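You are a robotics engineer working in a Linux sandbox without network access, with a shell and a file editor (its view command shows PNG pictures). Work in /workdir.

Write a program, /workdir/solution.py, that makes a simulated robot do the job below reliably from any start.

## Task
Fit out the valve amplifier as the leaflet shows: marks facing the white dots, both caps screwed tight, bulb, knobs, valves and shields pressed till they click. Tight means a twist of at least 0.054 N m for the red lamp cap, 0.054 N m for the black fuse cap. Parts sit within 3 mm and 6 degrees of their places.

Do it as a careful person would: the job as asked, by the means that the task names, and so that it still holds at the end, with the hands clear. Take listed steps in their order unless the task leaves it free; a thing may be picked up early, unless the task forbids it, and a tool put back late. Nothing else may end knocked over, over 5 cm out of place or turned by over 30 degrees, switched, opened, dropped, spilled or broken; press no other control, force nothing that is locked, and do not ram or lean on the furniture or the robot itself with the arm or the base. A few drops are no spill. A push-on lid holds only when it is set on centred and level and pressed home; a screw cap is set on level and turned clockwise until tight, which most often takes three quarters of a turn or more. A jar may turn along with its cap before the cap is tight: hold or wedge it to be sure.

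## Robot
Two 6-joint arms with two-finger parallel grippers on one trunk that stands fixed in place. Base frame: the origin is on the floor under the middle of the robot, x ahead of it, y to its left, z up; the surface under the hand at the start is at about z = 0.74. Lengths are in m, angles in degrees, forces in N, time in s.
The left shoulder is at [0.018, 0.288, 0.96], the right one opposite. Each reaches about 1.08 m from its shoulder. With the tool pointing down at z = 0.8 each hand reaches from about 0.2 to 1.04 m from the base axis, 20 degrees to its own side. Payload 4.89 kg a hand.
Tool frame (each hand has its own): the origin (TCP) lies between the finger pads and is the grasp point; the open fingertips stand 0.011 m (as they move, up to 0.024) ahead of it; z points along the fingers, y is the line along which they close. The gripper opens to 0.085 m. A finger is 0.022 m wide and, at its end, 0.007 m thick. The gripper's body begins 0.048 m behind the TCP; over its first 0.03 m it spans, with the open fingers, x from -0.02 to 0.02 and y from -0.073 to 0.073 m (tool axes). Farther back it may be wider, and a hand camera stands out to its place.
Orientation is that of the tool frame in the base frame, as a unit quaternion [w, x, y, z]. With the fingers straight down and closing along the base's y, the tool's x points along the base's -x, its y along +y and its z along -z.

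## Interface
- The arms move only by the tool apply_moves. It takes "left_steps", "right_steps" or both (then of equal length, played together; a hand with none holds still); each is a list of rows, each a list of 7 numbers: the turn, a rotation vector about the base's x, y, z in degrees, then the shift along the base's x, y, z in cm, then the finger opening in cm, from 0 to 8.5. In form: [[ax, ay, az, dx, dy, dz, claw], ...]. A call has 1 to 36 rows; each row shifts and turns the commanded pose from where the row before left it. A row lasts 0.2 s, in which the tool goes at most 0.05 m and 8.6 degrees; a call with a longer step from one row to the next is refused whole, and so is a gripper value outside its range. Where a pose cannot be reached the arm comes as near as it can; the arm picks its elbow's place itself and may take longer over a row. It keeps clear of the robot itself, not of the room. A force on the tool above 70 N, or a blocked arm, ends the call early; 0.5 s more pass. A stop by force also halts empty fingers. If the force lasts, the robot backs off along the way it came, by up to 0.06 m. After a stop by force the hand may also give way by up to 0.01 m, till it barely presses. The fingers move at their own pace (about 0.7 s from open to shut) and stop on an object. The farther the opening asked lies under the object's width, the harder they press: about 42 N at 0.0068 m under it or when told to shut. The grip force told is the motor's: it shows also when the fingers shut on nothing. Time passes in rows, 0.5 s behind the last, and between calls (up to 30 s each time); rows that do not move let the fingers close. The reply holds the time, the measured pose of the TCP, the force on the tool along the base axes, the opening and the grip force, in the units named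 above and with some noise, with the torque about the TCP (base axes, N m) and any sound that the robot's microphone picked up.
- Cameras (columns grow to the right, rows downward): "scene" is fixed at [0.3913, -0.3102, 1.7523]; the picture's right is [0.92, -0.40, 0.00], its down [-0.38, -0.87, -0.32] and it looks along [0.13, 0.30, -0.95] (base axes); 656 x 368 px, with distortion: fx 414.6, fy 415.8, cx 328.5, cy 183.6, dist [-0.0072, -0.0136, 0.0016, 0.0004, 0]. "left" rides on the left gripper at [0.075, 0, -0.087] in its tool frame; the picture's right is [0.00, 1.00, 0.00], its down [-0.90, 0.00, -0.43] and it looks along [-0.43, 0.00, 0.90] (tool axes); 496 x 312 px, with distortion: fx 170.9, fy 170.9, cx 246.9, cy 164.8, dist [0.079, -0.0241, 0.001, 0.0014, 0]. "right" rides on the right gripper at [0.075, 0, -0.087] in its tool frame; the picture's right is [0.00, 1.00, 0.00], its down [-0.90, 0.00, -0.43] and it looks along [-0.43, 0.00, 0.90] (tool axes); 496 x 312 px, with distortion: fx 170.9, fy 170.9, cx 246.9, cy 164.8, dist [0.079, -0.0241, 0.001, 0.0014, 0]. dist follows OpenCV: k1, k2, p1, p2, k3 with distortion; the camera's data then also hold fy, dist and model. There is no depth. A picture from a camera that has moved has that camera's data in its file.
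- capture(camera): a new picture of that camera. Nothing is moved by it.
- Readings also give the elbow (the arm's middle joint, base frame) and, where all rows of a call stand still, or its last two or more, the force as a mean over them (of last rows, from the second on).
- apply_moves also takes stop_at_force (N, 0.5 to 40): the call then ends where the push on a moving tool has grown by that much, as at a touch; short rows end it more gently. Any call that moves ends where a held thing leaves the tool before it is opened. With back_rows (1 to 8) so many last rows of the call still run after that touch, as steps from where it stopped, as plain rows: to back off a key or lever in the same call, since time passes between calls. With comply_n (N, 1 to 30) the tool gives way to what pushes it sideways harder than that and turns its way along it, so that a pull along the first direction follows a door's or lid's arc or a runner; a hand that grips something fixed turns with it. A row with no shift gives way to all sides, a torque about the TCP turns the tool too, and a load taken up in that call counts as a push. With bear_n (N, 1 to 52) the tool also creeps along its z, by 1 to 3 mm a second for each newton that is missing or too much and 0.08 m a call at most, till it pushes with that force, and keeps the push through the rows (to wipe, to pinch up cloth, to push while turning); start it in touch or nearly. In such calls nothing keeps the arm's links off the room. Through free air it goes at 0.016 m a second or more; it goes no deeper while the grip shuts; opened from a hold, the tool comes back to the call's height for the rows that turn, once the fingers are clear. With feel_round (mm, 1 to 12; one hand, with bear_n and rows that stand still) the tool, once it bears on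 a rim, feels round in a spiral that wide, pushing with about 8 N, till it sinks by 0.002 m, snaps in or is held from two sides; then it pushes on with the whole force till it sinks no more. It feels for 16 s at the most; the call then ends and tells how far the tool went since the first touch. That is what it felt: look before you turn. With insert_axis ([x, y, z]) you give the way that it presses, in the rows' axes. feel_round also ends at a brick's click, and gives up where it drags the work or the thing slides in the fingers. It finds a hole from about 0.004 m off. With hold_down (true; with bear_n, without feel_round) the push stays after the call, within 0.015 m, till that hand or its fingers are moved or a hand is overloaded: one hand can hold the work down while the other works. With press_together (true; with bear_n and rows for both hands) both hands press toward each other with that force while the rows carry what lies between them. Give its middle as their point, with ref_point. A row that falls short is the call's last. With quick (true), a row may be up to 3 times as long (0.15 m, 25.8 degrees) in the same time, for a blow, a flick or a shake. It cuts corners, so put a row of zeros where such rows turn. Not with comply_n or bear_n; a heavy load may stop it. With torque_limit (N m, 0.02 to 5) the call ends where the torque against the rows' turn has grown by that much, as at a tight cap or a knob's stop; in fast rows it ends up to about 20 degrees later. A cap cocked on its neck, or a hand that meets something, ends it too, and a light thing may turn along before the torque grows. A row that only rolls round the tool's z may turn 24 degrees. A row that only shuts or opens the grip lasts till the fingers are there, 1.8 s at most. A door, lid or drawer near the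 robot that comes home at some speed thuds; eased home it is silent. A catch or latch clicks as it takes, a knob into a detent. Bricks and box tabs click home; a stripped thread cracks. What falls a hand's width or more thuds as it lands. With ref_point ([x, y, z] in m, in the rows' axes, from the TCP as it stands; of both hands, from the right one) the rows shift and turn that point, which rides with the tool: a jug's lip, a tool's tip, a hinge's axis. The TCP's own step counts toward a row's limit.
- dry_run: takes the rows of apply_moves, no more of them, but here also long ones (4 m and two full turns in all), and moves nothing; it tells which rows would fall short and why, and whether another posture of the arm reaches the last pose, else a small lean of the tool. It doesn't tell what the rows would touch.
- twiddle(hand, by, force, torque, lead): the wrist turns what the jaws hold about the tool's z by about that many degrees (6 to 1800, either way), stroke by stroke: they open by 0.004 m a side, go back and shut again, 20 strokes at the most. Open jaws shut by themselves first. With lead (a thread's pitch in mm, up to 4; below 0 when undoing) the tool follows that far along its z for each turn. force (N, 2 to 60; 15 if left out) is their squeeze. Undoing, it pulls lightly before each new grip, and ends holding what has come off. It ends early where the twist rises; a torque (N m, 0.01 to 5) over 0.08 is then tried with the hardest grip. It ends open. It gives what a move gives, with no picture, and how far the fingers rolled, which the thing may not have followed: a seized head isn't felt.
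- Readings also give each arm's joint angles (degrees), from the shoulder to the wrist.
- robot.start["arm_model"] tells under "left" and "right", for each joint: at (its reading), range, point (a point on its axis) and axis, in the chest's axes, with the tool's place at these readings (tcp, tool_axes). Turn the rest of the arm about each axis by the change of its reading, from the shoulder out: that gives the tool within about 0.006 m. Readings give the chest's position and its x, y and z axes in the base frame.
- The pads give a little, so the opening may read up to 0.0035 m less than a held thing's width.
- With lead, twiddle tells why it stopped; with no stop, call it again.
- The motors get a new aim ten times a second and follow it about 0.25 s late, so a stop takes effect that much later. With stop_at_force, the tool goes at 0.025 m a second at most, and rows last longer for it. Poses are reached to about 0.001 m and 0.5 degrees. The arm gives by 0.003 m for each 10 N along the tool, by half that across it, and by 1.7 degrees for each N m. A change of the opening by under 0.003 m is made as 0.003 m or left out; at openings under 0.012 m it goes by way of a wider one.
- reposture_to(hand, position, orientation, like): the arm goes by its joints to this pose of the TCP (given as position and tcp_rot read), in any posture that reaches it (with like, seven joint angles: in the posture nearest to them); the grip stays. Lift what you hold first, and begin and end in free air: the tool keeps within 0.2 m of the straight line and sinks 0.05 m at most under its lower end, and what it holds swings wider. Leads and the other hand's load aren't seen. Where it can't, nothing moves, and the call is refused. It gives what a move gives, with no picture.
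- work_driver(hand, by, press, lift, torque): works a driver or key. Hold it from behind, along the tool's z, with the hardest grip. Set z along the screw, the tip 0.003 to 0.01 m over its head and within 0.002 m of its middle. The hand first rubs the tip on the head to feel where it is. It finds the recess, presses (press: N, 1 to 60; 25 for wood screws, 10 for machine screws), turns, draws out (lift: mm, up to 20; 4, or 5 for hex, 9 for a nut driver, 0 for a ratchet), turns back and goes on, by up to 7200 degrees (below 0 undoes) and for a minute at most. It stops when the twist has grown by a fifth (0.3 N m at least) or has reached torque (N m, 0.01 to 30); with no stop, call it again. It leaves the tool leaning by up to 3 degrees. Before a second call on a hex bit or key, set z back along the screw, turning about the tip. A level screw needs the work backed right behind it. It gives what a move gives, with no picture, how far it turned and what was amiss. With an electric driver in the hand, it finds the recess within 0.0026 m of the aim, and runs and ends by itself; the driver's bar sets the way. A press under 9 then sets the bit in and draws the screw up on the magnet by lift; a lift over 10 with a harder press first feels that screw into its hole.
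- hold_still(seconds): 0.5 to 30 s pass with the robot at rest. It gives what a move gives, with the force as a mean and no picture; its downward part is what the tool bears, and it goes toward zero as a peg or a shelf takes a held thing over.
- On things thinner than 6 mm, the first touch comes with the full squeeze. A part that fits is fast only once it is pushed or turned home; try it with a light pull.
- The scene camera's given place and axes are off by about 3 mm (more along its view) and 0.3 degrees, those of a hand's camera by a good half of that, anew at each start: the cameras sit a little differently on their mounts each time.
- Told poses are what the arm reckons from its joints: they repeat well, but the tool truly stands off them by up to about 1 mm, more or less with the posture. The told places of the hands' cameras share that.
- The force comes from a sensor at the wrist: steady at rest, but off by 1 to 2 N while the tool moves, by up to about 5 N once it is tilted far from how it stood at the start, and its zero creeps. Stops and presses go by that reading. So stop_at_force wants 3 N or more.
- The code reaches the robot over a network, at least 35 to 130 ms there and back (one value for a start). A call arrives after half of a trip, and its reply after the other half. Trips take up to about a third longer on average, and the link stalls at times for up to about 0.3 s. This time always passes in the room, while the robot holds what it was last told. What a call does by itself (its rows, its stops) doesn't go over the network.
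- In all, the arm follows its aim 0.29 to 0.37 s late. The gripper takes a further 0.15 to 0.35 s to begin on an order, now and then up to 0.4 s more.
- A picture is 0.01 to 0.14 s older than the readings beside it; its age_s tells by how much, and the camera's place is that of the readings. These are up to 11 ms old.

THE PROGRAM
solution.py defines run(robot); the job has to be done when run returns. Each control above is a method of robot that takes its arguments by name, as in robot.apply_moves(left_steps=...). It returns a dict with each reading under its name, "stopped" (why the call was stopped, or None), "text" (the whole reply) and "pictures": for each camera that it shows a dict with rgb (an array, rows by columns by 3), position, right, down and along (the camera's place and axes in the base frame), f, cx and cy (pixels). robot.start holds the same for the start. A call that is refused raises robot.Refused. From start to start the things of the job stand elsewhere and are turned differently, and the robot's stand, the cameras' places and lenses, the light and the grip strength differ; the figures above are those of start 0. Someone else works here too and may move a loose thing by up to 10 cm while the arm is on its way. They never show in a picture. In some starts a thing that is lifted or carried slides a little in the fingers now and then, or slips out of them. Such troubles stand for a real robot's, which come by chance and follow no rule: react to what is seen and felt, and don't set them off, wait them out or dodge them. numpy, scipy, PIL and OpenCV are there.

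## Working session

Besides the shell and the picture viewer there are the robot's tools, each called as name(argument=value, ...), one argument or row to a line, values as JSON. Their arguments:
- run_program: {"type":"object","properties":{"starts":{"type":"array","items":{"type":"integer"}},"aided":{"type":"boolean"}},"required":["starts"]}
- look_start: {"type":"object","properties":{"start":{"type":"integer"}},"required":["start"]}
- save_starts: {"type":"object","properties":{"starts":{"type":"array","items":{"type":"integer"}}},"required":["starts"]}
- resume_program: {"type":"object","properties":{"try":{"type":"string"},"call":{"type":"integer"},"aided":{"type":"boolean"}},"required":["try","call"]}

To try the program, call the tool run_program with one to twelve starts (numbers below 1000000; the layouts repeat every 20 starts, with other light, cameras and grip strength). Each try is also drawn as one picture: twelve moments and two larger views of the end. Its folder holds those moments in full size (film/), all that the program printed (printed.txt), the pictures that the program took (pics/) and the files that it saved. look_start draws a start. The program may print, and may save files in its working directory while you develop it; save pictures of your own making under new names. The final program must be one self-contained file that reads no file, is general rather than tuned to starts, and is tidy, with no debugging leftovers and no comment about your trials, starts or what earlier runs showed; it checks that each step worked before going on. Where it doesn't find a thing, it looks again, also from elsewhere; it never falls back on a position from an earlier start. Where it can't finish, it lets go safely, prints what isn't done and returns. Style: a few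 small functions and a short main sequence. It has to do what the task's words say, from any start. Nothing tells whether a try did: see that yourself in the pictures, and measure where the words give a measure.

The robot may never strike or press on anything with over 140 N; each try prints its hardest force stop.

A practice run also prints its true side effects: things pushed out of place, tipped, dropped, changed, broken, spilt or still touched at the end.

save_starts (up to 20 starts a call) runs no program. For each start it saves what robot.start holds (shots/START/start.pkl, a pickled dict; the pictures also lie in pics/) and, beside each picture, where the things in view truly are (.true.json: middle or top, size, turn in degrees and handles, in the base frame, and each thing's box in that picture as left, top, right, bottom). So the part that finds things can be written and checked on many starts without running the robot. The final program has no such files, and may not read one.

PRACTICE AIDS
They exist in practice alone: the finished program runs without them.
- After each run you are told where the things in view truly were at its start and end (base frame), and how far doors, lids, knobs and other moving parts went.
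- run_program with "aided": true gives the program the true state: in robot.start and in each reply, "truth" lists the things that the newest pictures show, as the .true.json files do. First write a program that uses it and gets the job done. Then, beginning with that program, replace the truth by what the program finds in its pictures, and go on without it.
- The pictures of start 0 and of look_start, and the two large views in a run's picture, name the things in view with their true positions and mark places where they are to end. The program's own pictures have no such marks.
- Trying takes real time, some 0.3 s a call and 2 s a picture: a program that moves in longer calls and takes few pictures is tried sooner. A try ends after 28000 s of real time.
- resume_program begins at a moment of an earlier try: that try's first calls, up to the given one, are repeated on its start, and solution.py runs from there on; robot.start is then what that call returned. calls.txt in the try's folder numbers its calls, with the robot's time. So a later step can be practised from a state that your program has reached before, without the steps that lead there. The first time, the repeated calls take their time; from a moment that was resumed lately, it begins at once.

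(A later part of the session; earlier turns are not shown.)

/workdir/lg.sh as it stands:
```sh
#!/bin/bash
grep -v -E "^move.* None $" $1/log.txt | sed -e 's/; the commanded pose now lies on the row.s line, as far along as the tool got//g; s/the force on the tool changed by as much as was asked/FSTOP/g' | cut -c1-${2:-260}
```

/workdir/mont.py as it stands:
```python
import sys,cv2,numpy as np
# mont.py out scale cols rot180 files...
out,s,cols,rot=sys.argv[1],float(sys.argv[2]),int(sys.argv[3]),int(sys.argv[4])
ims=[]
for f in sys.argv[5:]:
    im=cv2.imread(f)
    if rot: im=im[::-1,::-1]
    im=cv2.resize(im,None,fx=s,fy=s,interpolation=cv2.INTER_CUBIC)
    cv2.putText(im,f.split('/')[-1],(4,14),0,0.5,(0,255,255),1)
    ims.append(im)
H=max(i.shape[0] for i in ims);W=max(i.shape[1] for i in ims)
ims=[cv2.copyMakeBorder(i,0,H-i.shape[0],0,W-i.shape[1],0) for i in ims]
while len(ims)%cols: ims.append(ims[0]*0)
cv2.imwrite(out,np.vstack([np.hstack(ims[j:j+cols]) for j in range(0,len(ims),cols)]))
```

run_program(
  starts=[0],
  aided=true,
)

```text
start 0: the program ran to its end; ended at 102 s after 86 calls; force stops 0; side effects: none; picture: runs/007_start0/film.png
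truly, at the start (base frame, m): mains fuse middle [0.547, -0.242, 0.761], turned -92.0 degrees; small valve middle [0.788, 0.139, 0.75], turned -149.0 degrees; valve shield middle [0.475, -0.303, 0.755], turned 75.0 degrees; small valve middle [0.708, 0.316, 0.75], turned 100.0 degrees; valve shield middle [0.686, -0.191, 0.755], turned 36.0 degrees; small valve middle [0.789, 0.214, 0.75], turned -21.0 degrees; valve shield middle [0.617, -0.321, 0.755], turned 116.0 degrees; power valve middle [0.507, 0.294, 0.755], turned -26.0 degrees; power valve middle [0.44, 0.018, 0.756], turned 106.0 degrees; rectifier valve middle [0.494, 0.195, 0.756], turned -141.0 degrees; cream amplifier knob middle [0.447, -0.078, 0.749], turned -25.0 degrees; black amplifier knob middle [0.646, 0.338, 0.749], turned -120.0 degrees; black amplifier knob middle [0.437, -0.235, 0.749], turned 157.0 degrees; black amplifier knob middle [0.44, 0.243, 0.749], turned 11.0 degrees; cream amplifier knob middle [0.502, -0.129, 0.749], turned -63.0 degrees; pilot bulb middle [0.567, -0.186, 0.745], turned 166.0 degrees
truly, at the end (base frame, m): mains fuse middle [0.547, -0.242, 0.761], turned -92.0 degrees; small valve middle [0.788, 0.139, 0.75], turned -149.0 degrees; valve shield middle [0.475, -0.303, 0.755], turned 75.0 degrees; small valve middle [0.708, 0.316, 0.75], turned 100.0 degrees; valve shield middle [0.686, -0.191, 0.755], turned 36.0 degrees; small valve middle [0.789, 0.214, 0.75], turned -21.0 degrees; valve shield middle [0.617, -0.321, 0.755], turned 116.0 degrees; power valve middle [0.507, 0.294, 0.755], turned -26.0 degrees; power valve middle [0.646, -0.01, 0.833], turned -125.0 degrees; rectifier valve middle [0.494, 0.195, 0.756], turned -141.0 degrees; cream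 amplifier knob middle [0.447, -0.078, 0.749], turned -25.0 degrees; black amplifier knob middle [0.646, 0.338, 0.749], turned -120.0 degrees; black amplifier knob middle [0.437, -0.235, 0.749], turned 157.0 degrees; black amplifier knob middle [0.44, 0.243, 0.749], turned 11.0 degrees; cream amplifier knob middle [0.502, -0.129, 0.749], turned -63.0 degrees; pilot bulb middle [0.567, -0.186, 0.745], turned 166.0 degrees
```

```bash
cd /workdir; sed -i 's/"^move.\* None \$"/"^move.* None *$"/' lg.sh; ./lg.sh runs/007_start0 200 | grep -v "0.507, 0.294"; P=runs/007_start0/pics; G=($(ls $P/*right.png)); echo ${#G[@]}; python3 mont.py v/a.png 1.2 3 0 ${G[@]:2:5} ${G[@]:8:4}
```

```text
POWER
table t 14.0 [0.4697, 0.0252, 0.7648] [ 0.4 -0.1  1.4] F [-0.4, -0.1, 1.4] T [0.06, -0.15, 0.03] w 0.041 0.1 stopped in row 9 (right hand): FSTOP 
grip t 16.5 [0.4697, 0.0254, 0.7659]  F [0.0, -0.8, 1.3] T [0.14, -0.1, -0.03] w 0.0285 35.9 None 
[[ 0.0052 -1.      0.0034]
 [-0.543   0.      0.8397]
 [-0.8397 -0.0062 -0.543 ]]
in t 25.8 [0.6457, -0.0206, 0.8729] [-0.9  0.4 14.6] F [0.2, -0.5, 0.4] T [-0.16, -0.1, 0.03] w 0.0285 36.3 stopped in row 6 (right hand): FSTOP 
depth [ 0.8599 -0.3755  0.3576]
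in t 27.9 [0.6458, -0.0203, 0.8696] [-0.8  0.7 11.3] F [-0.1, 0.2, -3.6] T [-0.25, -0.14, -0.02] w 0.0285 36.5 stopped in row 8 (right hand): FSTOP 
depth [ 0.7599 -0.6755  3.6576]
grip t 29.4 [0.6459, -0.0204, 0.8706]  F [0.7, 0.8, 0.0] T [-0.14, -0.09, 0.05] w 0.0406 0.0 None 
  TRUTH power valve [0.646, -0.009, 0.839] [0.032, 0.032, 0.081] -123.0 1 [0.798, 0.88]
twist it
grip t 37.9 [0.6477, -0.0097, 0.878]  F [-0.5, -0.2, 0.3] T [0.02, -0.07, 0.02] w 0.0285 40.9 None 
in30 t 45.0 [0.6473, -0.0084, 0.8803] [-0.4  0.9 17.6] F [-0.6, 0.8, 0.9] T [0.01, -0.02, 0.02] w 0.0285 40.4 stopped in row 21 (right hand): FSTOP 
bear12 t 46.7 [0.6476, -0.0087, 0.8769]  F [-2.8, 1.9, 10.5] T [0.06, 0.1, 0.02] w 0.0285 41.0 None 
turn t 47.7 [0.6479, -0.0086, 0.8764]  F [-3.4, -0.7, 11.1] T [0.03, 0.19, 0.05] w 0.0285 41.0 None 
turn t 48.9 [0.6479, -0.0088, 0.8761]  F [-2.3, 0.7, 10.6] T [0.18, 0.14, 0.07] w 0.0285 41.1 None 
turn t 50.0 [0.6476, -0.0087, 0.8756]  F [-1.6, -1.1, 10.4] T [0.01, 0.1, 0.09] w 0.0285 41.1 None 
turn t 51.1 [0.6479, -0.0087, 0.8754]  F [-1.9, -0.6, 11.2] T [-0.07, 0.08, 0.12] w 0.0285 40.8 None 
turn t 52.2 [0.6479, -0.0089, 0.8752]  F [-2.0, -0.3, 11.1] T [-0.12, 0.07, 0.12] w 0.0285 41.0 None 
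turn t 53.3 [0.6483, -0.009, 0.8749]  F [-1.8, -1.0, 10.6] T [-0.04, 0.13, 0.07] w 0.0285 41.3 None 
turn t 54.5 [0.6477, -0.0094, 0.874]  F [-1.4, -0.5, 9.5] T [0.03, 0.07, 0.07] w 0.0285 41.5 None 
turn t 55.6 [0.6483, -0.0093, 0.8729]  F [-1.9, -1.0, 10.7] T [-0.06, 0.1, 0.06] w 0.0285 41.4 None 
  TRUTH power valve [0.646, -0.009, 0.834] [0.032, 0.032, 0.081] -125.0 1 [0.793, 0.874]
bear15 t 57.4 [0.6483, -0.0096, 0.8717]  F [-2.6, -2.0, 14.2] T [0.0, 0.15, 0.02] w 0.0285 40.8 None 
bear20 t 59.1 [0.6481, -0.0097, 0.8717]  F [-2.3, -3.5, 19.7] T [-0.02, 0.15, -0.01] w 0.0285 41.1 None 
bear25 t 60.7 [0.6482, -0.0098, 0.8716]  F [-3.4, -4.5, 25.9] T [0.0, 0.21, 0.03] w 0.0285 41.4 None 
bear30 t 62.4 [0.6482, -0.0099, 0.8716]  F [-3.8, -4.9, 27.9] T [0.02, 0.22, 0.04] w 0.0285 40.9 None 
bear35 t 64.1 [0.6482, -0.0099, 0.8716]  F [-5.1, -5.4, 33.8] T [-0.08, 0.21, 0.02] w 0.0285 41.6 None 
grip t 65.9 [0.6491, -0.0099, 0.8706]  F [-0.5, -0.2, 0.5] T [0.01, -0.09, 0.0] w 0.0402 0.1 None 
  TRUTH power valve [0.646, -0.01, 0.833] [0.032, 0.032, 0.081] -125.0 0 [0.792, 0.873]
BULB
  TRUTH pilot bulb [0.567, -0.186, 0.745] [0.011, 0.011, 0.027] 166.0 87 [0.738, 0.752]
  TRUTH pilot bulb [0.567, -0.186, 0.745] [0.011, 0.011, 0.027] 166.0 87 [0.738, 0.752]
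move t 84.9 [0.7422, -0.2279, 0.8996] [ 0.2  0.1 -0.4] F [-0.4, -0.5, -0.1] T [0.07, -0.06, 0.01] w 0.0402 0.0 right hand out of reach, approached as far as the arm can: row 12 (row 12: joint 6 at its
move t 85.7 [0.7415, -0.2268, 0.8997] [-0.5  1.2 89.7] F [-0.5, -0.9, -0.4] T [0.12, -0.08, 0.01] w 0.0402 0.0 right hand out of reach, approached as far as the arm can: row 1 (row 1: joint 6 at its e
move t 86.7 [0.7421, -0.2256, 0.8997] [ 0.1  2.4 -0.3] F [-0.3, -0.6, 0.5] T [0.09, -0.06, 0.01] w 0.0402 0.0 right hand out of reach, approached as far as the arm can: row 1 (row 1: joint 6 at its en
move t 87.5 [0.741, -0.2251, 0.8995] [ 241.   174.9 -100.5] F [0.0, -0.5, 0.3] T [0.05, -0.01, 0.02] w 0.0402 0.1 right hand out of reach, approached as far as the arm can: row 1 (row 1: joint 6 at it
FOREARM
fore t 91.7 [0.6604, 0.55, 0.9803] [0.4 0.  0.3] F [0.8, 1.6, -1.4] T [-0.02, -0.09, -0.22] w 0.085 0.0 None 
[-40.4, 43.7, 0.0, 127.0, 260.7, 49.7, 0.0]
fore t 92.5 [0.6599, 0.5498, 0.9699] [-0.1 -0.2 -0.1] F [0.9, 1.5, -1.3] T [-0.01, -0.06, -0.2] w 0.085 0.1 None 
[-40.7, 45.8, 0.0, 126.4, 262.7, 48.8, 0.6]
fore t 93.4 [0.66, 0.5501, 0.96] [0.  0.1 0. ] F [0.8, 1.3, -0.9] T [-0.01, -0.01, -0.19] w 0.085 0.0 None 
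[-40.5, 47.1, 0.0, 126.3, 263.3, 49.6, 0.0]
fore t 94.2 [0.6598, 0.5502, 0.9495] [-0.2  0.2 -0.5] F [1.0, 1.6, -1.3] T [-0.01, -0.07, -0.21] w 0.085 0.0 None 
[-40.6, 48.8, 0.0, 125.9, 264.6, 49.6, 0.0]
fore t 95.1 [0.6597, 0.5503, 0.9405] [-0.3  0.3  0.5] F [1.1, 1.8, -0.9] T [-0.01, 0.0, -0.25] w 0.085 0.0 None 
[-40.6, 50.3, 0.0, 125.4, 265.7, 49.6, 0.0]
fore t 95.9 [0.6606, 0.5499, 0.93] [ 0.6 -0.1  0. ] F [1.4, 1.8, -1.7] T [0.0, -0.13, -0.25] w 0.085 0.1 None 
[-40.4, 52.0, 0.0, 124.8, 266.7, 49.7, 0.0]
fore t 96.8 [0.6593, 0.5501, 0.9199] [-0.7  0.1 -0.1] F [1.1, 1.8, -1.4] T [-0.03, -0.09, -0.25] w 0.085 0.0 None 
[-40.8, 53.7, 0.0, 124.3, 267.9, 48.8, 0.0]
fore t 97.6 [0.6603, 0.5496, 0.9096] [ 0.3 -0.4 -0.4] F [0.9, 1.5, -1.5] T [-0.02, -0.1, -0.22] w 0.085 0.1 None 
[-40.4, 55.3, 0.0, 123.7, 268.9, 49.7, 0.0]
fore t 98.5 [0.6601, 0.5496, 0.9005] [ 0.1 -0.4  0.5] F [1.3, 1.4, -1.5] T [-0.02, -0.1, -0.19] w 0.085 0.0 None 
[-40.4, 56.8, 0.0, 123.1, 269.8, 49.7, 0.0]
fore t 100.2 [0.6596, 0.5483, 0.9113] [-0.4 -1.7 21.3] F [1.6, 1.6, -2.1] T [-0.02, -0.19, -0.24] w 0.085 0.1 the left forearm leant on something, up to 76 N | hardest press of base, trunk or arm so f
[-40.4, 55.3, 0.0, 123.8, 269.4, 49.8, 0.0]
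move t 101.5 [0.6595, 0.548, 1.0111] [-0.1 -0.3 -0.2] F [1.0, 1.5, -1.5] T [-0.03, -0.09, -0.21] w 0.085 0.0 hardest press of base, trunk or arm so far: 74 N | stops so far: 1 
11
```

View /workdir/v/a.png

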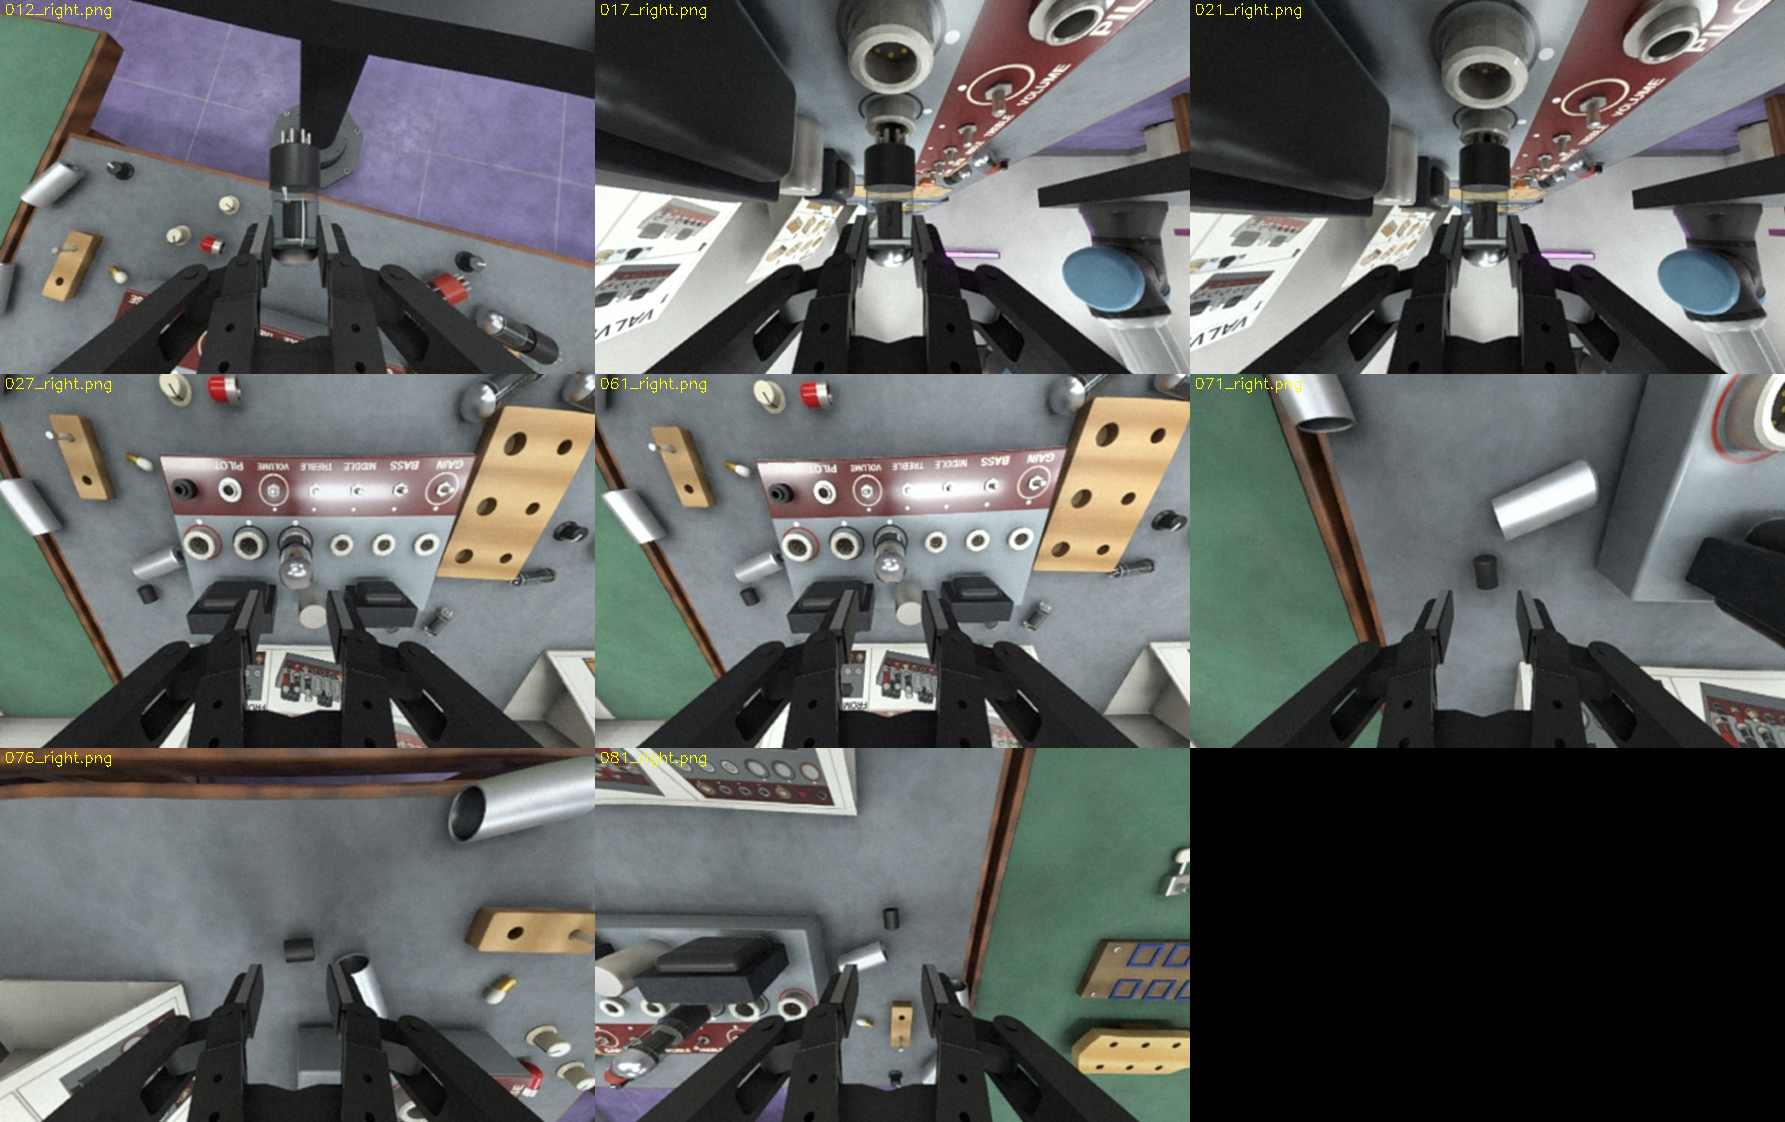

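```bash
cd /workdir && ls && cat lab.py && cat geo.py && cat solution.py
```

```text
__pycache__
ba0.py
cams0.pkl
geo.py
he0_left.npy
lab.py
lg.sh
mont.py
pics
runs
shots
solution.py
start0
t1.py
t2.py
t3.py
t4.py
up.py
v
import numpy as np, pickle, re
from scipy.spatial.transform import Rotation as Rot
from geo import *
np.set_printoptions(precision=4,suppress=True,linewidth=160)
DOWN=np.diag([-1.,1,-1])
def rz(a): return Rot.from_euler('z',a,degrees=True).as_matrix()
def ry(a): return Rot.from_euler('y',a,degrees=True).as_matrix()
def rx(a): return Rot.from_euler('x',a,degrees=True).as_matrix()
def tip(w): return 0.011+np.sqrt(.0575**2-(w/2-.0057)**2)-.044
def extra(t):
    return ' | '.join(l for l in t.split('\n') if not re.match(r'(time|left_|right_|chest|left joints|right joints)',l))
class Arm:
    def __init__(s,r,h):
        s.r=r; s.h=h; s.last=r.start; s.w=s.last[h+'_gripper_width']*100; s.w=min(s.w,8.5)
    def pose(s):
        q=s.last[s.h+'_tcp_rot']
        return np.array(s.last[s.h+'_position']),Rot.from_quat([*q[1:],q[0]]).as_matrix()
    def show(s,tag,p=None):
        L=s.last;h=s.h
        print(tag,'t',L['time'],L[h+'_position'],'' if p is None else np.round((s.pose()[0]-p)*1e3,1),'F',L[h+'_wrist_force'],'T',L[h+'_wrist_torque'],'w',L[h+'_gripper_width'],L[h+'_grip_force'],extra(L['text']) or None,'')
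    def rows(s,rows,tag='rows',**k):
        s.last=s.r.apply_moves(**{s.h+'_steps':[list(map(float,r)) for r in rows]},**k); s.show(tag)
    def move(s,p,R=None,w=None,step=4,tag='move',still=0,**k):
        p0,R0=s.pose()
        if R is None: R=R0
        if w is not None: s.w=w
        rv=Rot.from_matrix(R@R0.T).as_rotvec(degrees=True); d=(np.array(p)-p0)*100
        n=int(max(1,np.ceil(np.linalg.norm(rv)/8),np.ceil(np.linalg.norm(d)/step)))
        rows=[[*map(float,rv/n),*map(float,d/n),s.w]]*n+[[0,0,0,0,0,0,s.w]]*still
        for i in range(0,len(rows),36):
            s.last=s.r.apply_moves(**{s.h+'_steps':rows[i:i+36]},**k)
        s.show(tag,np.array(p))
    def by(s,d,**k): s.move(s.pose()[0]+np.array(d),**k)
    def grip(s,w):
        s.w=w; s.rows([[0,0,0,0,0,0,w]]*2,tag='grip')
    def cap(s): 
        x=s.r.capture(camera=s.h); s.truth=x.get('truth'); return Cam(x['pictures'][s.h])
    def look(s,target,R,dist,**k):
        # put camera so that its axis hits target
        al=R@np.array([-0.43,0,0.903]); c=np.array(target)-al*dist
        s.move(c-R@np.array([0.075,0,-0.087]),R,**k); return s.cap()
def truth(robot,*names):
    x=robot.capture(camera='scene')
    for t in x.get('truth',[]):
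        if any(n in t['name'] for n in names): print('  TRUTH',t['name'],t['centre'],t['size'],t['yaw'],t['tilt'],t['foot_top_z'])
    return x.get('truth')
import sys
def tolog():
    sys.stdout=open('log.txt','w',buffering=1)
def dirv(a): a=np.radians(a); return np.array([np.cos(a),np.sin(a),0])
UP=np.array([0,0,1.])
def frame(x,z): return np.array([x,np.cross(z,x),z]).T
def pick(A,base,a,rad,sg,th,wo=1.2,sq=0.7):
    """base: xyz of the base end on axis; sg: axial place of the lowest corner/ pad middle. returns base point, axis in tool frame"""
    ax=dirv(a); t=np.radians(th)
    R=frame(-np.cos(t)*ax+np.sin(t)*UP,-np.cos(t)*UP-np.sin(t)*ax)
    c=np.array(base)+ax*sg; c[2]=0.7415
    p=c-R@np.array([-0.011 if th>0 else 0,0,tip(2*rad)])
    A.move(p+[0,0,0.17],R,w=rad*200+wo)
    A.move(p+[0,0,0.03],R); A.cap()
    A.move(p,R,step=0.5,stop_at_force=8)
    A.grip(rad*200-sq)
    p,R=A.pose()
    b=R.T@(np.array(base)-p); b[1]=0
    A.move(p+[0,0,0.15],R); A.cap()
    return b,R.T@ax
def over(A,held,P,yaw=0):
    b,ax=held
    Rp=frame(np.cross([0,1,0],ax),ax)   # part frame in tool
    R=rz(yaw)@frame(np.array([-1.,0,0])*-1,UP)@Rp.T
    return np.array(P)-R@b,R
CH=lambda u,v,z: np.array([0.647+u,0.0102+v,z])
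def pick2(A,base,a,rad,sg,th,wo=1.2,sq=0.7,pitch=0):
    ax=dirv(a); t=np.radians(th)
    R=frame(-np.cos(t)*ax+np.sin(t)*UP,-np.cos(t)*UP-np.sin(t)*ax)
    c=np.array(base)+ax*sg; c[2]=0.7415
    p=c-R@np.array([-0.011 if th>0 else 0,0,tip(2*rad)])
    A.move(p+[0,0,0.17],R,w=rad*200+wo)
    A.move(p+[0,0,0.03],R); A.cap()
    A.move(p+[0,0,0.004],R,step=0.5,stop_at_force=8)
    A.move(p-[0,0,0.004],R,step=0.1,stop_at_force=4,tag='table')
    A.by([0,0,0.001])
    A.grip(max(0,rad*200-sq))
    p,R=A.pose()
    b=R.T@(np.array(base)-p); b[1]=0
    A.move(p+[0,0,0.15],R); A.cap()
    return b,R.T@(ax*np.cos(np.radians(pitch))+UP*np.sin(np.radians(pitch)))
def press(A,P,z,fs=(10,15,20,25,30)):
    A.move([*P[:2],z+0.05+0.0243],DOWN,w=0)
    A.move([*P[:2],z+0.005+0.0243],DOWN)
    A.move([*P[:2],z-0.02+0.0243],DOWN,step=0.1,stop_at_force=4,tag='touch')
    for f in fs:
        A.rows([[0]*6+[0]]*5,tag='bear%d'%f,bear_n=f)
    A.by([0,0,0.06])
import numpy as np, cv2, json
class Cam:
    def __init__(s,d):
        s.p=np.array(d['position'],float); R=np.array([d['right'],d['down'],d['along']],float).T
        u,_,vt=np.linalg.svd(R); s.R=u@vt
        s.K=np.array([[d['f'],0,d['cx']],[0,d.get('fy',d['f']),d['cy']],[0,0,1.]]); s.D=np.array(d['dist'],float)
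        s.rgb=d.get('rgb')
    def proj(s,P):
        P=np.asarray(P,float); q=(P-s.p)@s.R
        z=np.maximum(q[...,2],1e-4); x=q[...,0]/z; y=q[...,1]/z; r2=x*x+y*y
        k1,k2,p1,p2,k3=s.D; r2c=np.minimum(r2,3.2)
        k=1+k1*r2c+k2*r2c**2
        xd=x*k+2*p1*x*y+p2*(r2+2*x*x); yd=y*k+p1*(r2+2*y*y)+2*p2*x*y
        return np.stack([s.K[0,0]*xd+s.K[0,2],s.K[1,1]*yd+s.K[1,2]],-1)
    def ray(s,uv):
        uv=np.asarray(uv,float)
        n=cv2.undistortPointsIter(uv.reshape(-1,1,2),s.K,s.D,None,None,(3,50,1e-9)).reshape(uv.shape)
        d=np.concatenate([n,np.ones(n.shape[:-1]+(1,))],-1)@s.R.T
        return d/np.linalg.norm(d,axis=-1,keepdims=True)
    def onz(s,uv,z):
        d=s.ray(uv); return s.p+d*((z-s.p[2])/d[...,2:3])
    def plane(s,o,u,v,nu,nv,res):
        a=(np.arange(nu)-(nu-1)/2)*res; b=(np.arange(nv)-(nv-1)/2)*res
        P=np.array(o)+a[None,:,None]*np.array(u)+b[:,None,None]*np.array(v)
        m=s.proj(P).astype(np.float32)
        return cv2.remap(s.rgb,m[...,0],m[...,1],cv2.INTER_CUBIC)
def load(f):
    f=f.replace('.png','')
    d=json.load(open(f+'.json')); d['rgb']=cv2.imread(f+'.png')[...,::-1].copy(); return Cam(d)
def tri(cams,uvs):
    A=np.zeros((3,3));b=np.zeros(3)
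    for c,uv in zip(cams,uvs):
        d=c.ray(np.array(uv,float)); M=np.eye(3)-np.outer(d,d); A+=M; b+=M@c.p
    P=np.linalg.solve(A,b)
    return P,[np.round(c.proj(P)-uv,1) for c,uv in zip(cams,uvs)]
def save(f,rgb): cv2.imwrite(f,np.ascontiguousarray(rgb[...,::-1]))
import sys; sys.path.insert(0,'/workdir')
from lab import *
def run(robot):
    tolog()
    L=Arm(robot,'left'); A=Arm(robot,'right')
    L.move([0.35,0.65,1.05],DOWN)
    print('POWER')
    held=pick2(A,np.array([0.44,0.018,0.7572])-dirv(14)*0.0405,14,0.0142,0.066,35,pitch=-2)
    p,R=over(A,held,CH(0,-.020,0.8025),yaw=90); print(R)
    A.move(p+[-0.1,0,0.1],DOWN@ry(0)@np.eye(3)); A.move(p+[0,0,0.06],R); A.move(p+[0,0,0.003],R); A.cap()
    A.move(p-[0,0,0.015],R,step=0.1,stop_at_force=4,tag='in'); print('depth',(p-A.pose()[0])*1e3)
    A.move(p-[0,0,0.015],R,step=0.1,stop_at_force=8,tag='in'); print('depth',(p-A.pose()[0])*1e3)
    A.cap(); A.grip(4); A.by([0,-0.03,0.03]); truth(robot,'power'); A.by([0,0,0.05])
    A.move(CH(0,-.02,0.93),DOWN); A.cap()
    print('twist it')
    A.move(CH(0,-.02,0.878),DOWN); A.grip(2.0); A.by([0,0,0.02]); A.move(A.pose()[0],rz(30)@DOWN)
    A.move(A.pose()[0]-[0,0,0.035],step=0.1,stop_at_force=4,tag='in30')
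    A.rows([[0]*6+[2.0]]*5,tag='bear12',bear_n=12)
    for i in range(8): A.rows([[0,0,-2,0,0,0,2.0]]*2,tag='turn',bear_n=12); truth(robot,'xx')
    truth(robot,'power')
    for f in (15,20,25,30,35): A.rows([[0]*6+[2.0]]*5,tag='bear%d'%f,bear_n=f)
    A.grip(4); A.by([0,0,0.08]); A.cap(); truth(robot,'power')
    print('BULB')
    T=[t for t in truth(robot,'bulb') if 'bulb' in t['name']][0]
    A.move([0.55,-0.2,0.95],DOWN)
    c=np.array(T['centre']); A.move(c+[0,0,0.1],DOWN)
    T=[t for t in truth(robot,'bulb') if 'bulb' in t['name']][0]; A.cap()
    A.move([0.74,-0.228,0.95],DOWN)
    for a in (0,90,-90):
        A.move([0.742,-0.228,0.90],rz(a)@DOWN);A.move([0.742,-0.228,0.81],rz(a)@DOWN); A.cap();A.move([0.742,-0.228,0.90],rz(a)@DOWN)
    A.move([0.5,-0.4,1.0],DOWN)
    print('FOREARM')
    L.move([0.66,0.55,1.05],ry(-90)@DOWN)
    for z in np.arange(0.98,0.86,-0.01):
        L.move([0.66,0.55,z],ry(-90)@DOWN,tag='fore'); print(L.last['left_joint angles'])
        if L.last['stopped']: break
    L.by([0,0,0.1])
```

View /workdir/start0/pics/000_scene.png

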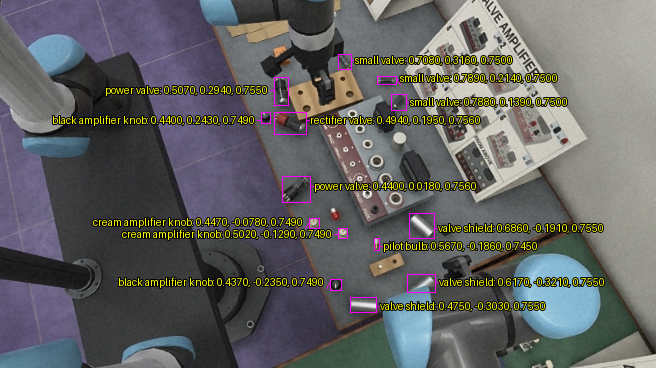

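```bash
cd /workdir && ls runs runs/007*/ runs/007*/pics runs/005*/pics | head -150; cat mont.py up.py lg.sh; cat ba0.py; cat shots/0/pics/000_scene.true.json | head -60
```

```text
runs:
002_start1
003_start0
004_start0
005_start0
006_start0
007_start0

runs/005_start0/pics:
000_left.json
000_left.png
000_right.json
000_right.png
000_scene.json
000_scene.png
006_right.json
006_right.png
009_right.json
009_right.png
011_right.json
011_right.png
013_right.json
013_right.png
017_left.json
017_left.png
022_left.json
022_left.png
026_right.json
026_right.png
028_right.json
028_right.png
038_left.json
038_left.png
043_left.json
043_left.png
047_right.json
047_right.png
049_right.json
049_right.png
059_left.json
059_left.png
064_left.json
064_left.png
068_right.json
068_right.png
070_right.json
070_right.png
082_left.json
082_left.png
087_left.json
087_left.png
091_right.json
091_right.png
093_right.json
093_right.png
105_left.json
105_left.png
109_left.json
109_left.png
113_right.json
113_right.png
115_right.json
115_right.png
127_left.json
127_left.png
132_left.json
132_left.png
136_right.json
136_right.png
138_right.json
138_right.png

runs/007_start0/:
calls.txt
film
film.png
log.txt
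pics
printed.txt
solution.py

runs/007_start0/pics:
000_left.json
000_left.png
000_right.json
000_right.png
000_scene.json
000_scene.png
005_right.json
005_right.png
012_right.json
012_right.png
017_right.json
017_right.png
021_right.json
021_right.png
024_scene.json
024_scene.png
027_right.json
027_right.png
037_scene.json
037_scene.png
039_scene.json
039_scene.png
041_scene.json
041_scene.png
043_scene.json
043_scene.png
045_scene.json
045_scene.png
047_scene.json
047_scene.png
049_scene.json
049_scene.png
051_scene.json
051_scene.png
052_scene.json
052_scene.png
061_right.json
061_right.png
062_scene.json
062_scene.png
063_scene.json
063_scene.png
066_scene.json
066_scene.png
067_right.json
067_right.png
071_right.json
071_right.png
076_right.json
076_right.png
081_right.json
081_right.png
import sys,cv2,numpy as np
# mont.py out scale cols rot180 files...
out,s,cols,rot=sys.argv[1],float(sys.argv[2]),int(sys.argv[3]),int(sys.argv[4])
ims=[]
for f in sys.argv[5:]:
    im=cv2.imread(f)
    if rot: im=im[::-1,::-1]
    im=cv2.resize(im,None,fx=s,fy=s,interpolation=cv2.INTER_CUBIC)
    cv2.putText(im,f.split('/')[-1],(4,14),0,0.5,(0,255,255),1)
    ims.append(im)
H=max(i.shape[0] for i in ims);W=max(i.shape[1] for i in ims)
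ims=[cv2.copyMakeBorder(i,0,H-i.shape[0],0,W-i.shape[1],0) for i in ims]
while len(ims)%cols: ims.append(ims[0]*0)
cv2.imwrite(out,np.vstack([np.hstack(ims[j:j+cols]) for j in range(0,len(ims),cols)]))
import sys,cv2
# up.py in out scale [x0 y0 x1 y1]
im=cv2.imread(sys.argv[1]); s=float(sys.argv[3])
if len(sys.argv)>4:
    x0,y0,x1,y1=map(int,sys.argv[4:8]); im=im[y0:y1,x0:x1]
cv2.imwrite(sys.argv[2],cv2.resize(im,None,fx=s,fy=s,interpolation=cv2.INTER_CUBIC))
#!/bin/bash
grep -v -E "^move.* None *$" $1/log.txt | sed -e 's/; the commanded pose now lies on the row.s line, as far along as the tool got//g; s/the force on the tool changed by as much as was asked/FSTOP/g' | cut -c1-${2:-260}
from geo import *
import glob
from scipy.optimize import least_squares
from scipy.spatial.transform import Rotation as Rot
np.set_printoptions(precision=4,suppress=True,linewidth=160)
fs=[f'runs/004_start0/pics/{k}_left' for k in '019 022 024 026 038 041 043 030 032 034'.split()]+[f'runs/003_start0/pics/{k}_left' for k in '015 017 019 002'.split()]
cams=[load(f) for f in fs]
D=np.array([[0.6095,0.1367-0.042*i,0.790] for i in range(5)]+[[0.624,y,0.790] for y in (-0.009,-0.061,-0.113)])
obs=[]
for ci,c in enumerate(cams):
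    if 7<=ci<10: continue
    for j,d in enumerate(D):
        n=61;res=0.0002
        im=c.plane(d,[1,0,0],[0,1,0],n,n,res).astype(float)[...,1]
        if im.max()<170 or np.percentile(im,10)<15: continue
        m=(im>(im.max()+np.median(im))/2).astype(np.uint8)
        k,l,st,ce=cv2.connectedComponentsWithStats(m)
        if k<2: continue
        i=1+np.argmin(np.linalg.norm(ce[1:]-30,axis=1))
        a=st[i,4]*0.04
        if not 7<a<30 or np.linalg.norm(ce[i]-30)>15: continue
        obs.append((ci,j,c.proj(d+[*((ce[i]-30)*res),0]),a))
print(len(obs),[round(np.median([o[3] for o in obs if o[1]==j]),1) for j in range(8)])
import copy
def fix(c,h):
    c=copy.copy(c); c.p=c.p+c.R@h[:3]; c.R=c.R@Rot.from_rotvec(h[3:6]).as_matrix(); return c
def res(x):
    cs=[fix(c,x[:6]) for c in cams]; P=np.c_[x[6:].reshape(8,2),np.full(8,0.7903)]
    return np.concatenate([cs[ci].proj(P[j])-uv for ci,j,uv,a in obs]+[x[3:6]*50])
r=least_squares(res,np.r_[np.zeros(6),D[:,:2].ravel()],loss='soft_l1',f_scale=0.3)
print(r.x[:3]*1e3,np.degrees(r.x[3:6]),r.x[6:].reshape(8,2),np.std(r.fun))
for ci in range(len(cams)):
    e=[r.fun[2*k:2*k+2] for k,o in enumerate(obs) if o[0]==ci]
    if e: print(ci,len(e),np.mean(e,0),np.std(e,0))
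cams=[fix(c,r.x[:6]) for c in cams]
import pickle; pickle.dump(cams,open('cams0.pkl','wb')); np.save('he0_left.npy',r.x[:6])
{"time_s": 0.0, "things": [{"name": "mains fuse", "centre": [0.547, -0.242, 0.761], "size": [0.006, 0.006, 0.032], "yaw": -92.0, "tilt": 0, "foot_top_z": [0.745, 0.777]}, {"name": "small valve", "centre": [0.788, 0.139, 0.75], "size": [0.021, 0.021, 0.053], "yaw": -149.0, "tilt": 90, "foot_top_z": [0.74, 0.761], "box": [391, 94, 406, 110]}, {"name": "valve shield", "centre": [0.475, -0.303, 0.755], "size": [0.029, 0.029, 0.059], "yaw": 75.0, "tilt": 90, "foot_top_z": [0.74, 0.769], "box": [350, 297, 376, 312]}, {"name": "small valve", "centre": [0.708, 0.316, 0.75], "size": [0.021, 0.021, 0.053], "yaw": 100.0, "tilt": 90, "foot_top_z": [0.74, 0.761], "box": [338, 54, 351, 69]}, {"name": "valve shield", "centre": [0.686, -0.191, 0.755], "size": [0.029, 0.029, 0.059], "yaw": 36.0, "tilt": 90, "foot_top_z": [0.74, 0.769], "box": [409, 213, 434, 238]}, {"name": "small valve", "centre": [0.789, 0.214, 0.75], "size": [0.021, 0.021, 0.053], "yaw": -21.0, "tilt": 90, "foot_top_z": [0.74, 0.761], "box": [377, 76, 396, 84]}, {"name": "valve shield", "centre": [0.617, -0.321, 0.755], "size": [0.029, 0.029, 0.059], "yaw": 116.0, "tilt": 90, "foot_top_z": [0.74, 0.769], "box": [407, 274, 435, 292]}, {"name": "power valve", "centre": [0.507, 0.294, 0.755], "size": [0.032, 0.032, 0.081], "yaw": -26.0, "tilt": 92, "foot_top_z": [0.735, 0.776], "box": [274, 77, 288, 105]}, {"name": "power valve", "centre": [0.44, 0.018, 0.756], "size": [0.032, 0.032, 0.081], "yaw": 106.0, "tilt": 92, "foot_top_z": [0.732, 0.779], "box": [282, 176, 310, 202]}, {"name": "rectifier valve", "centre": [0.494, 0.195, 0.756], "size": [0.033, 0.033, 0.093], "yaw": -141.0, "tilt": 90, "foot_top_z":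 [0.737, 0.776], "box": [274, 112, 306, 134]}, {"name": "cream amplifier knob", "centre": [0.447, -0.078, 0.749], "size": [0.026, 0.026, 0.018], "yaw": -25.0, "tilt": 0, "foot_top_z": [0.74, 0.758], "box": [309, 218, 319, 228]}, {"name": "black amplifier knob", "centre": [0.646, 0.338, 0.749], "size": [0.026, 0.026, 0.018], "yaw": -120.0, "tilt": 0, "foot_top_z": [0.74, 0.758]}, {"name": "black amplifier knob", "centre": [0.437, -0.235, 0.749], "size": [0.026, 0.026, 0.018], "yaw": 157.0, "tilt": 0, "foot_top_z": [0.74, 0.758], "box": [330, 279, 341, 290]}, {"name": "black amplifier knob", "centre": [0.44, 0.243, 0.749], "size": [0.026, 0.026, 0.018], "yaw": 11.0, "tilt": 0, "foot_top_z": [0.74, 0.758], "box": [261, 112, 270, 123]}, {"name": "cream amplifier knob", "centre": [0.502, -0.129, 0.749], "size": [0.026, 0.026, 0.018], "yaw": -63.0, "tilt": 0, "foot_top_z": [0.74, 0.758], "box": [338, 228, 347, 238]}, {"name": "pilot bulb", "centre": [0.567, -0.186, 0.745], "size": [0.011, 0.011, 0.027], "yaw": 166.0, "tilt": 87, "foot_top_z": [0.738, 0.752], "box": [374, 238, 379, 250]}]}
```

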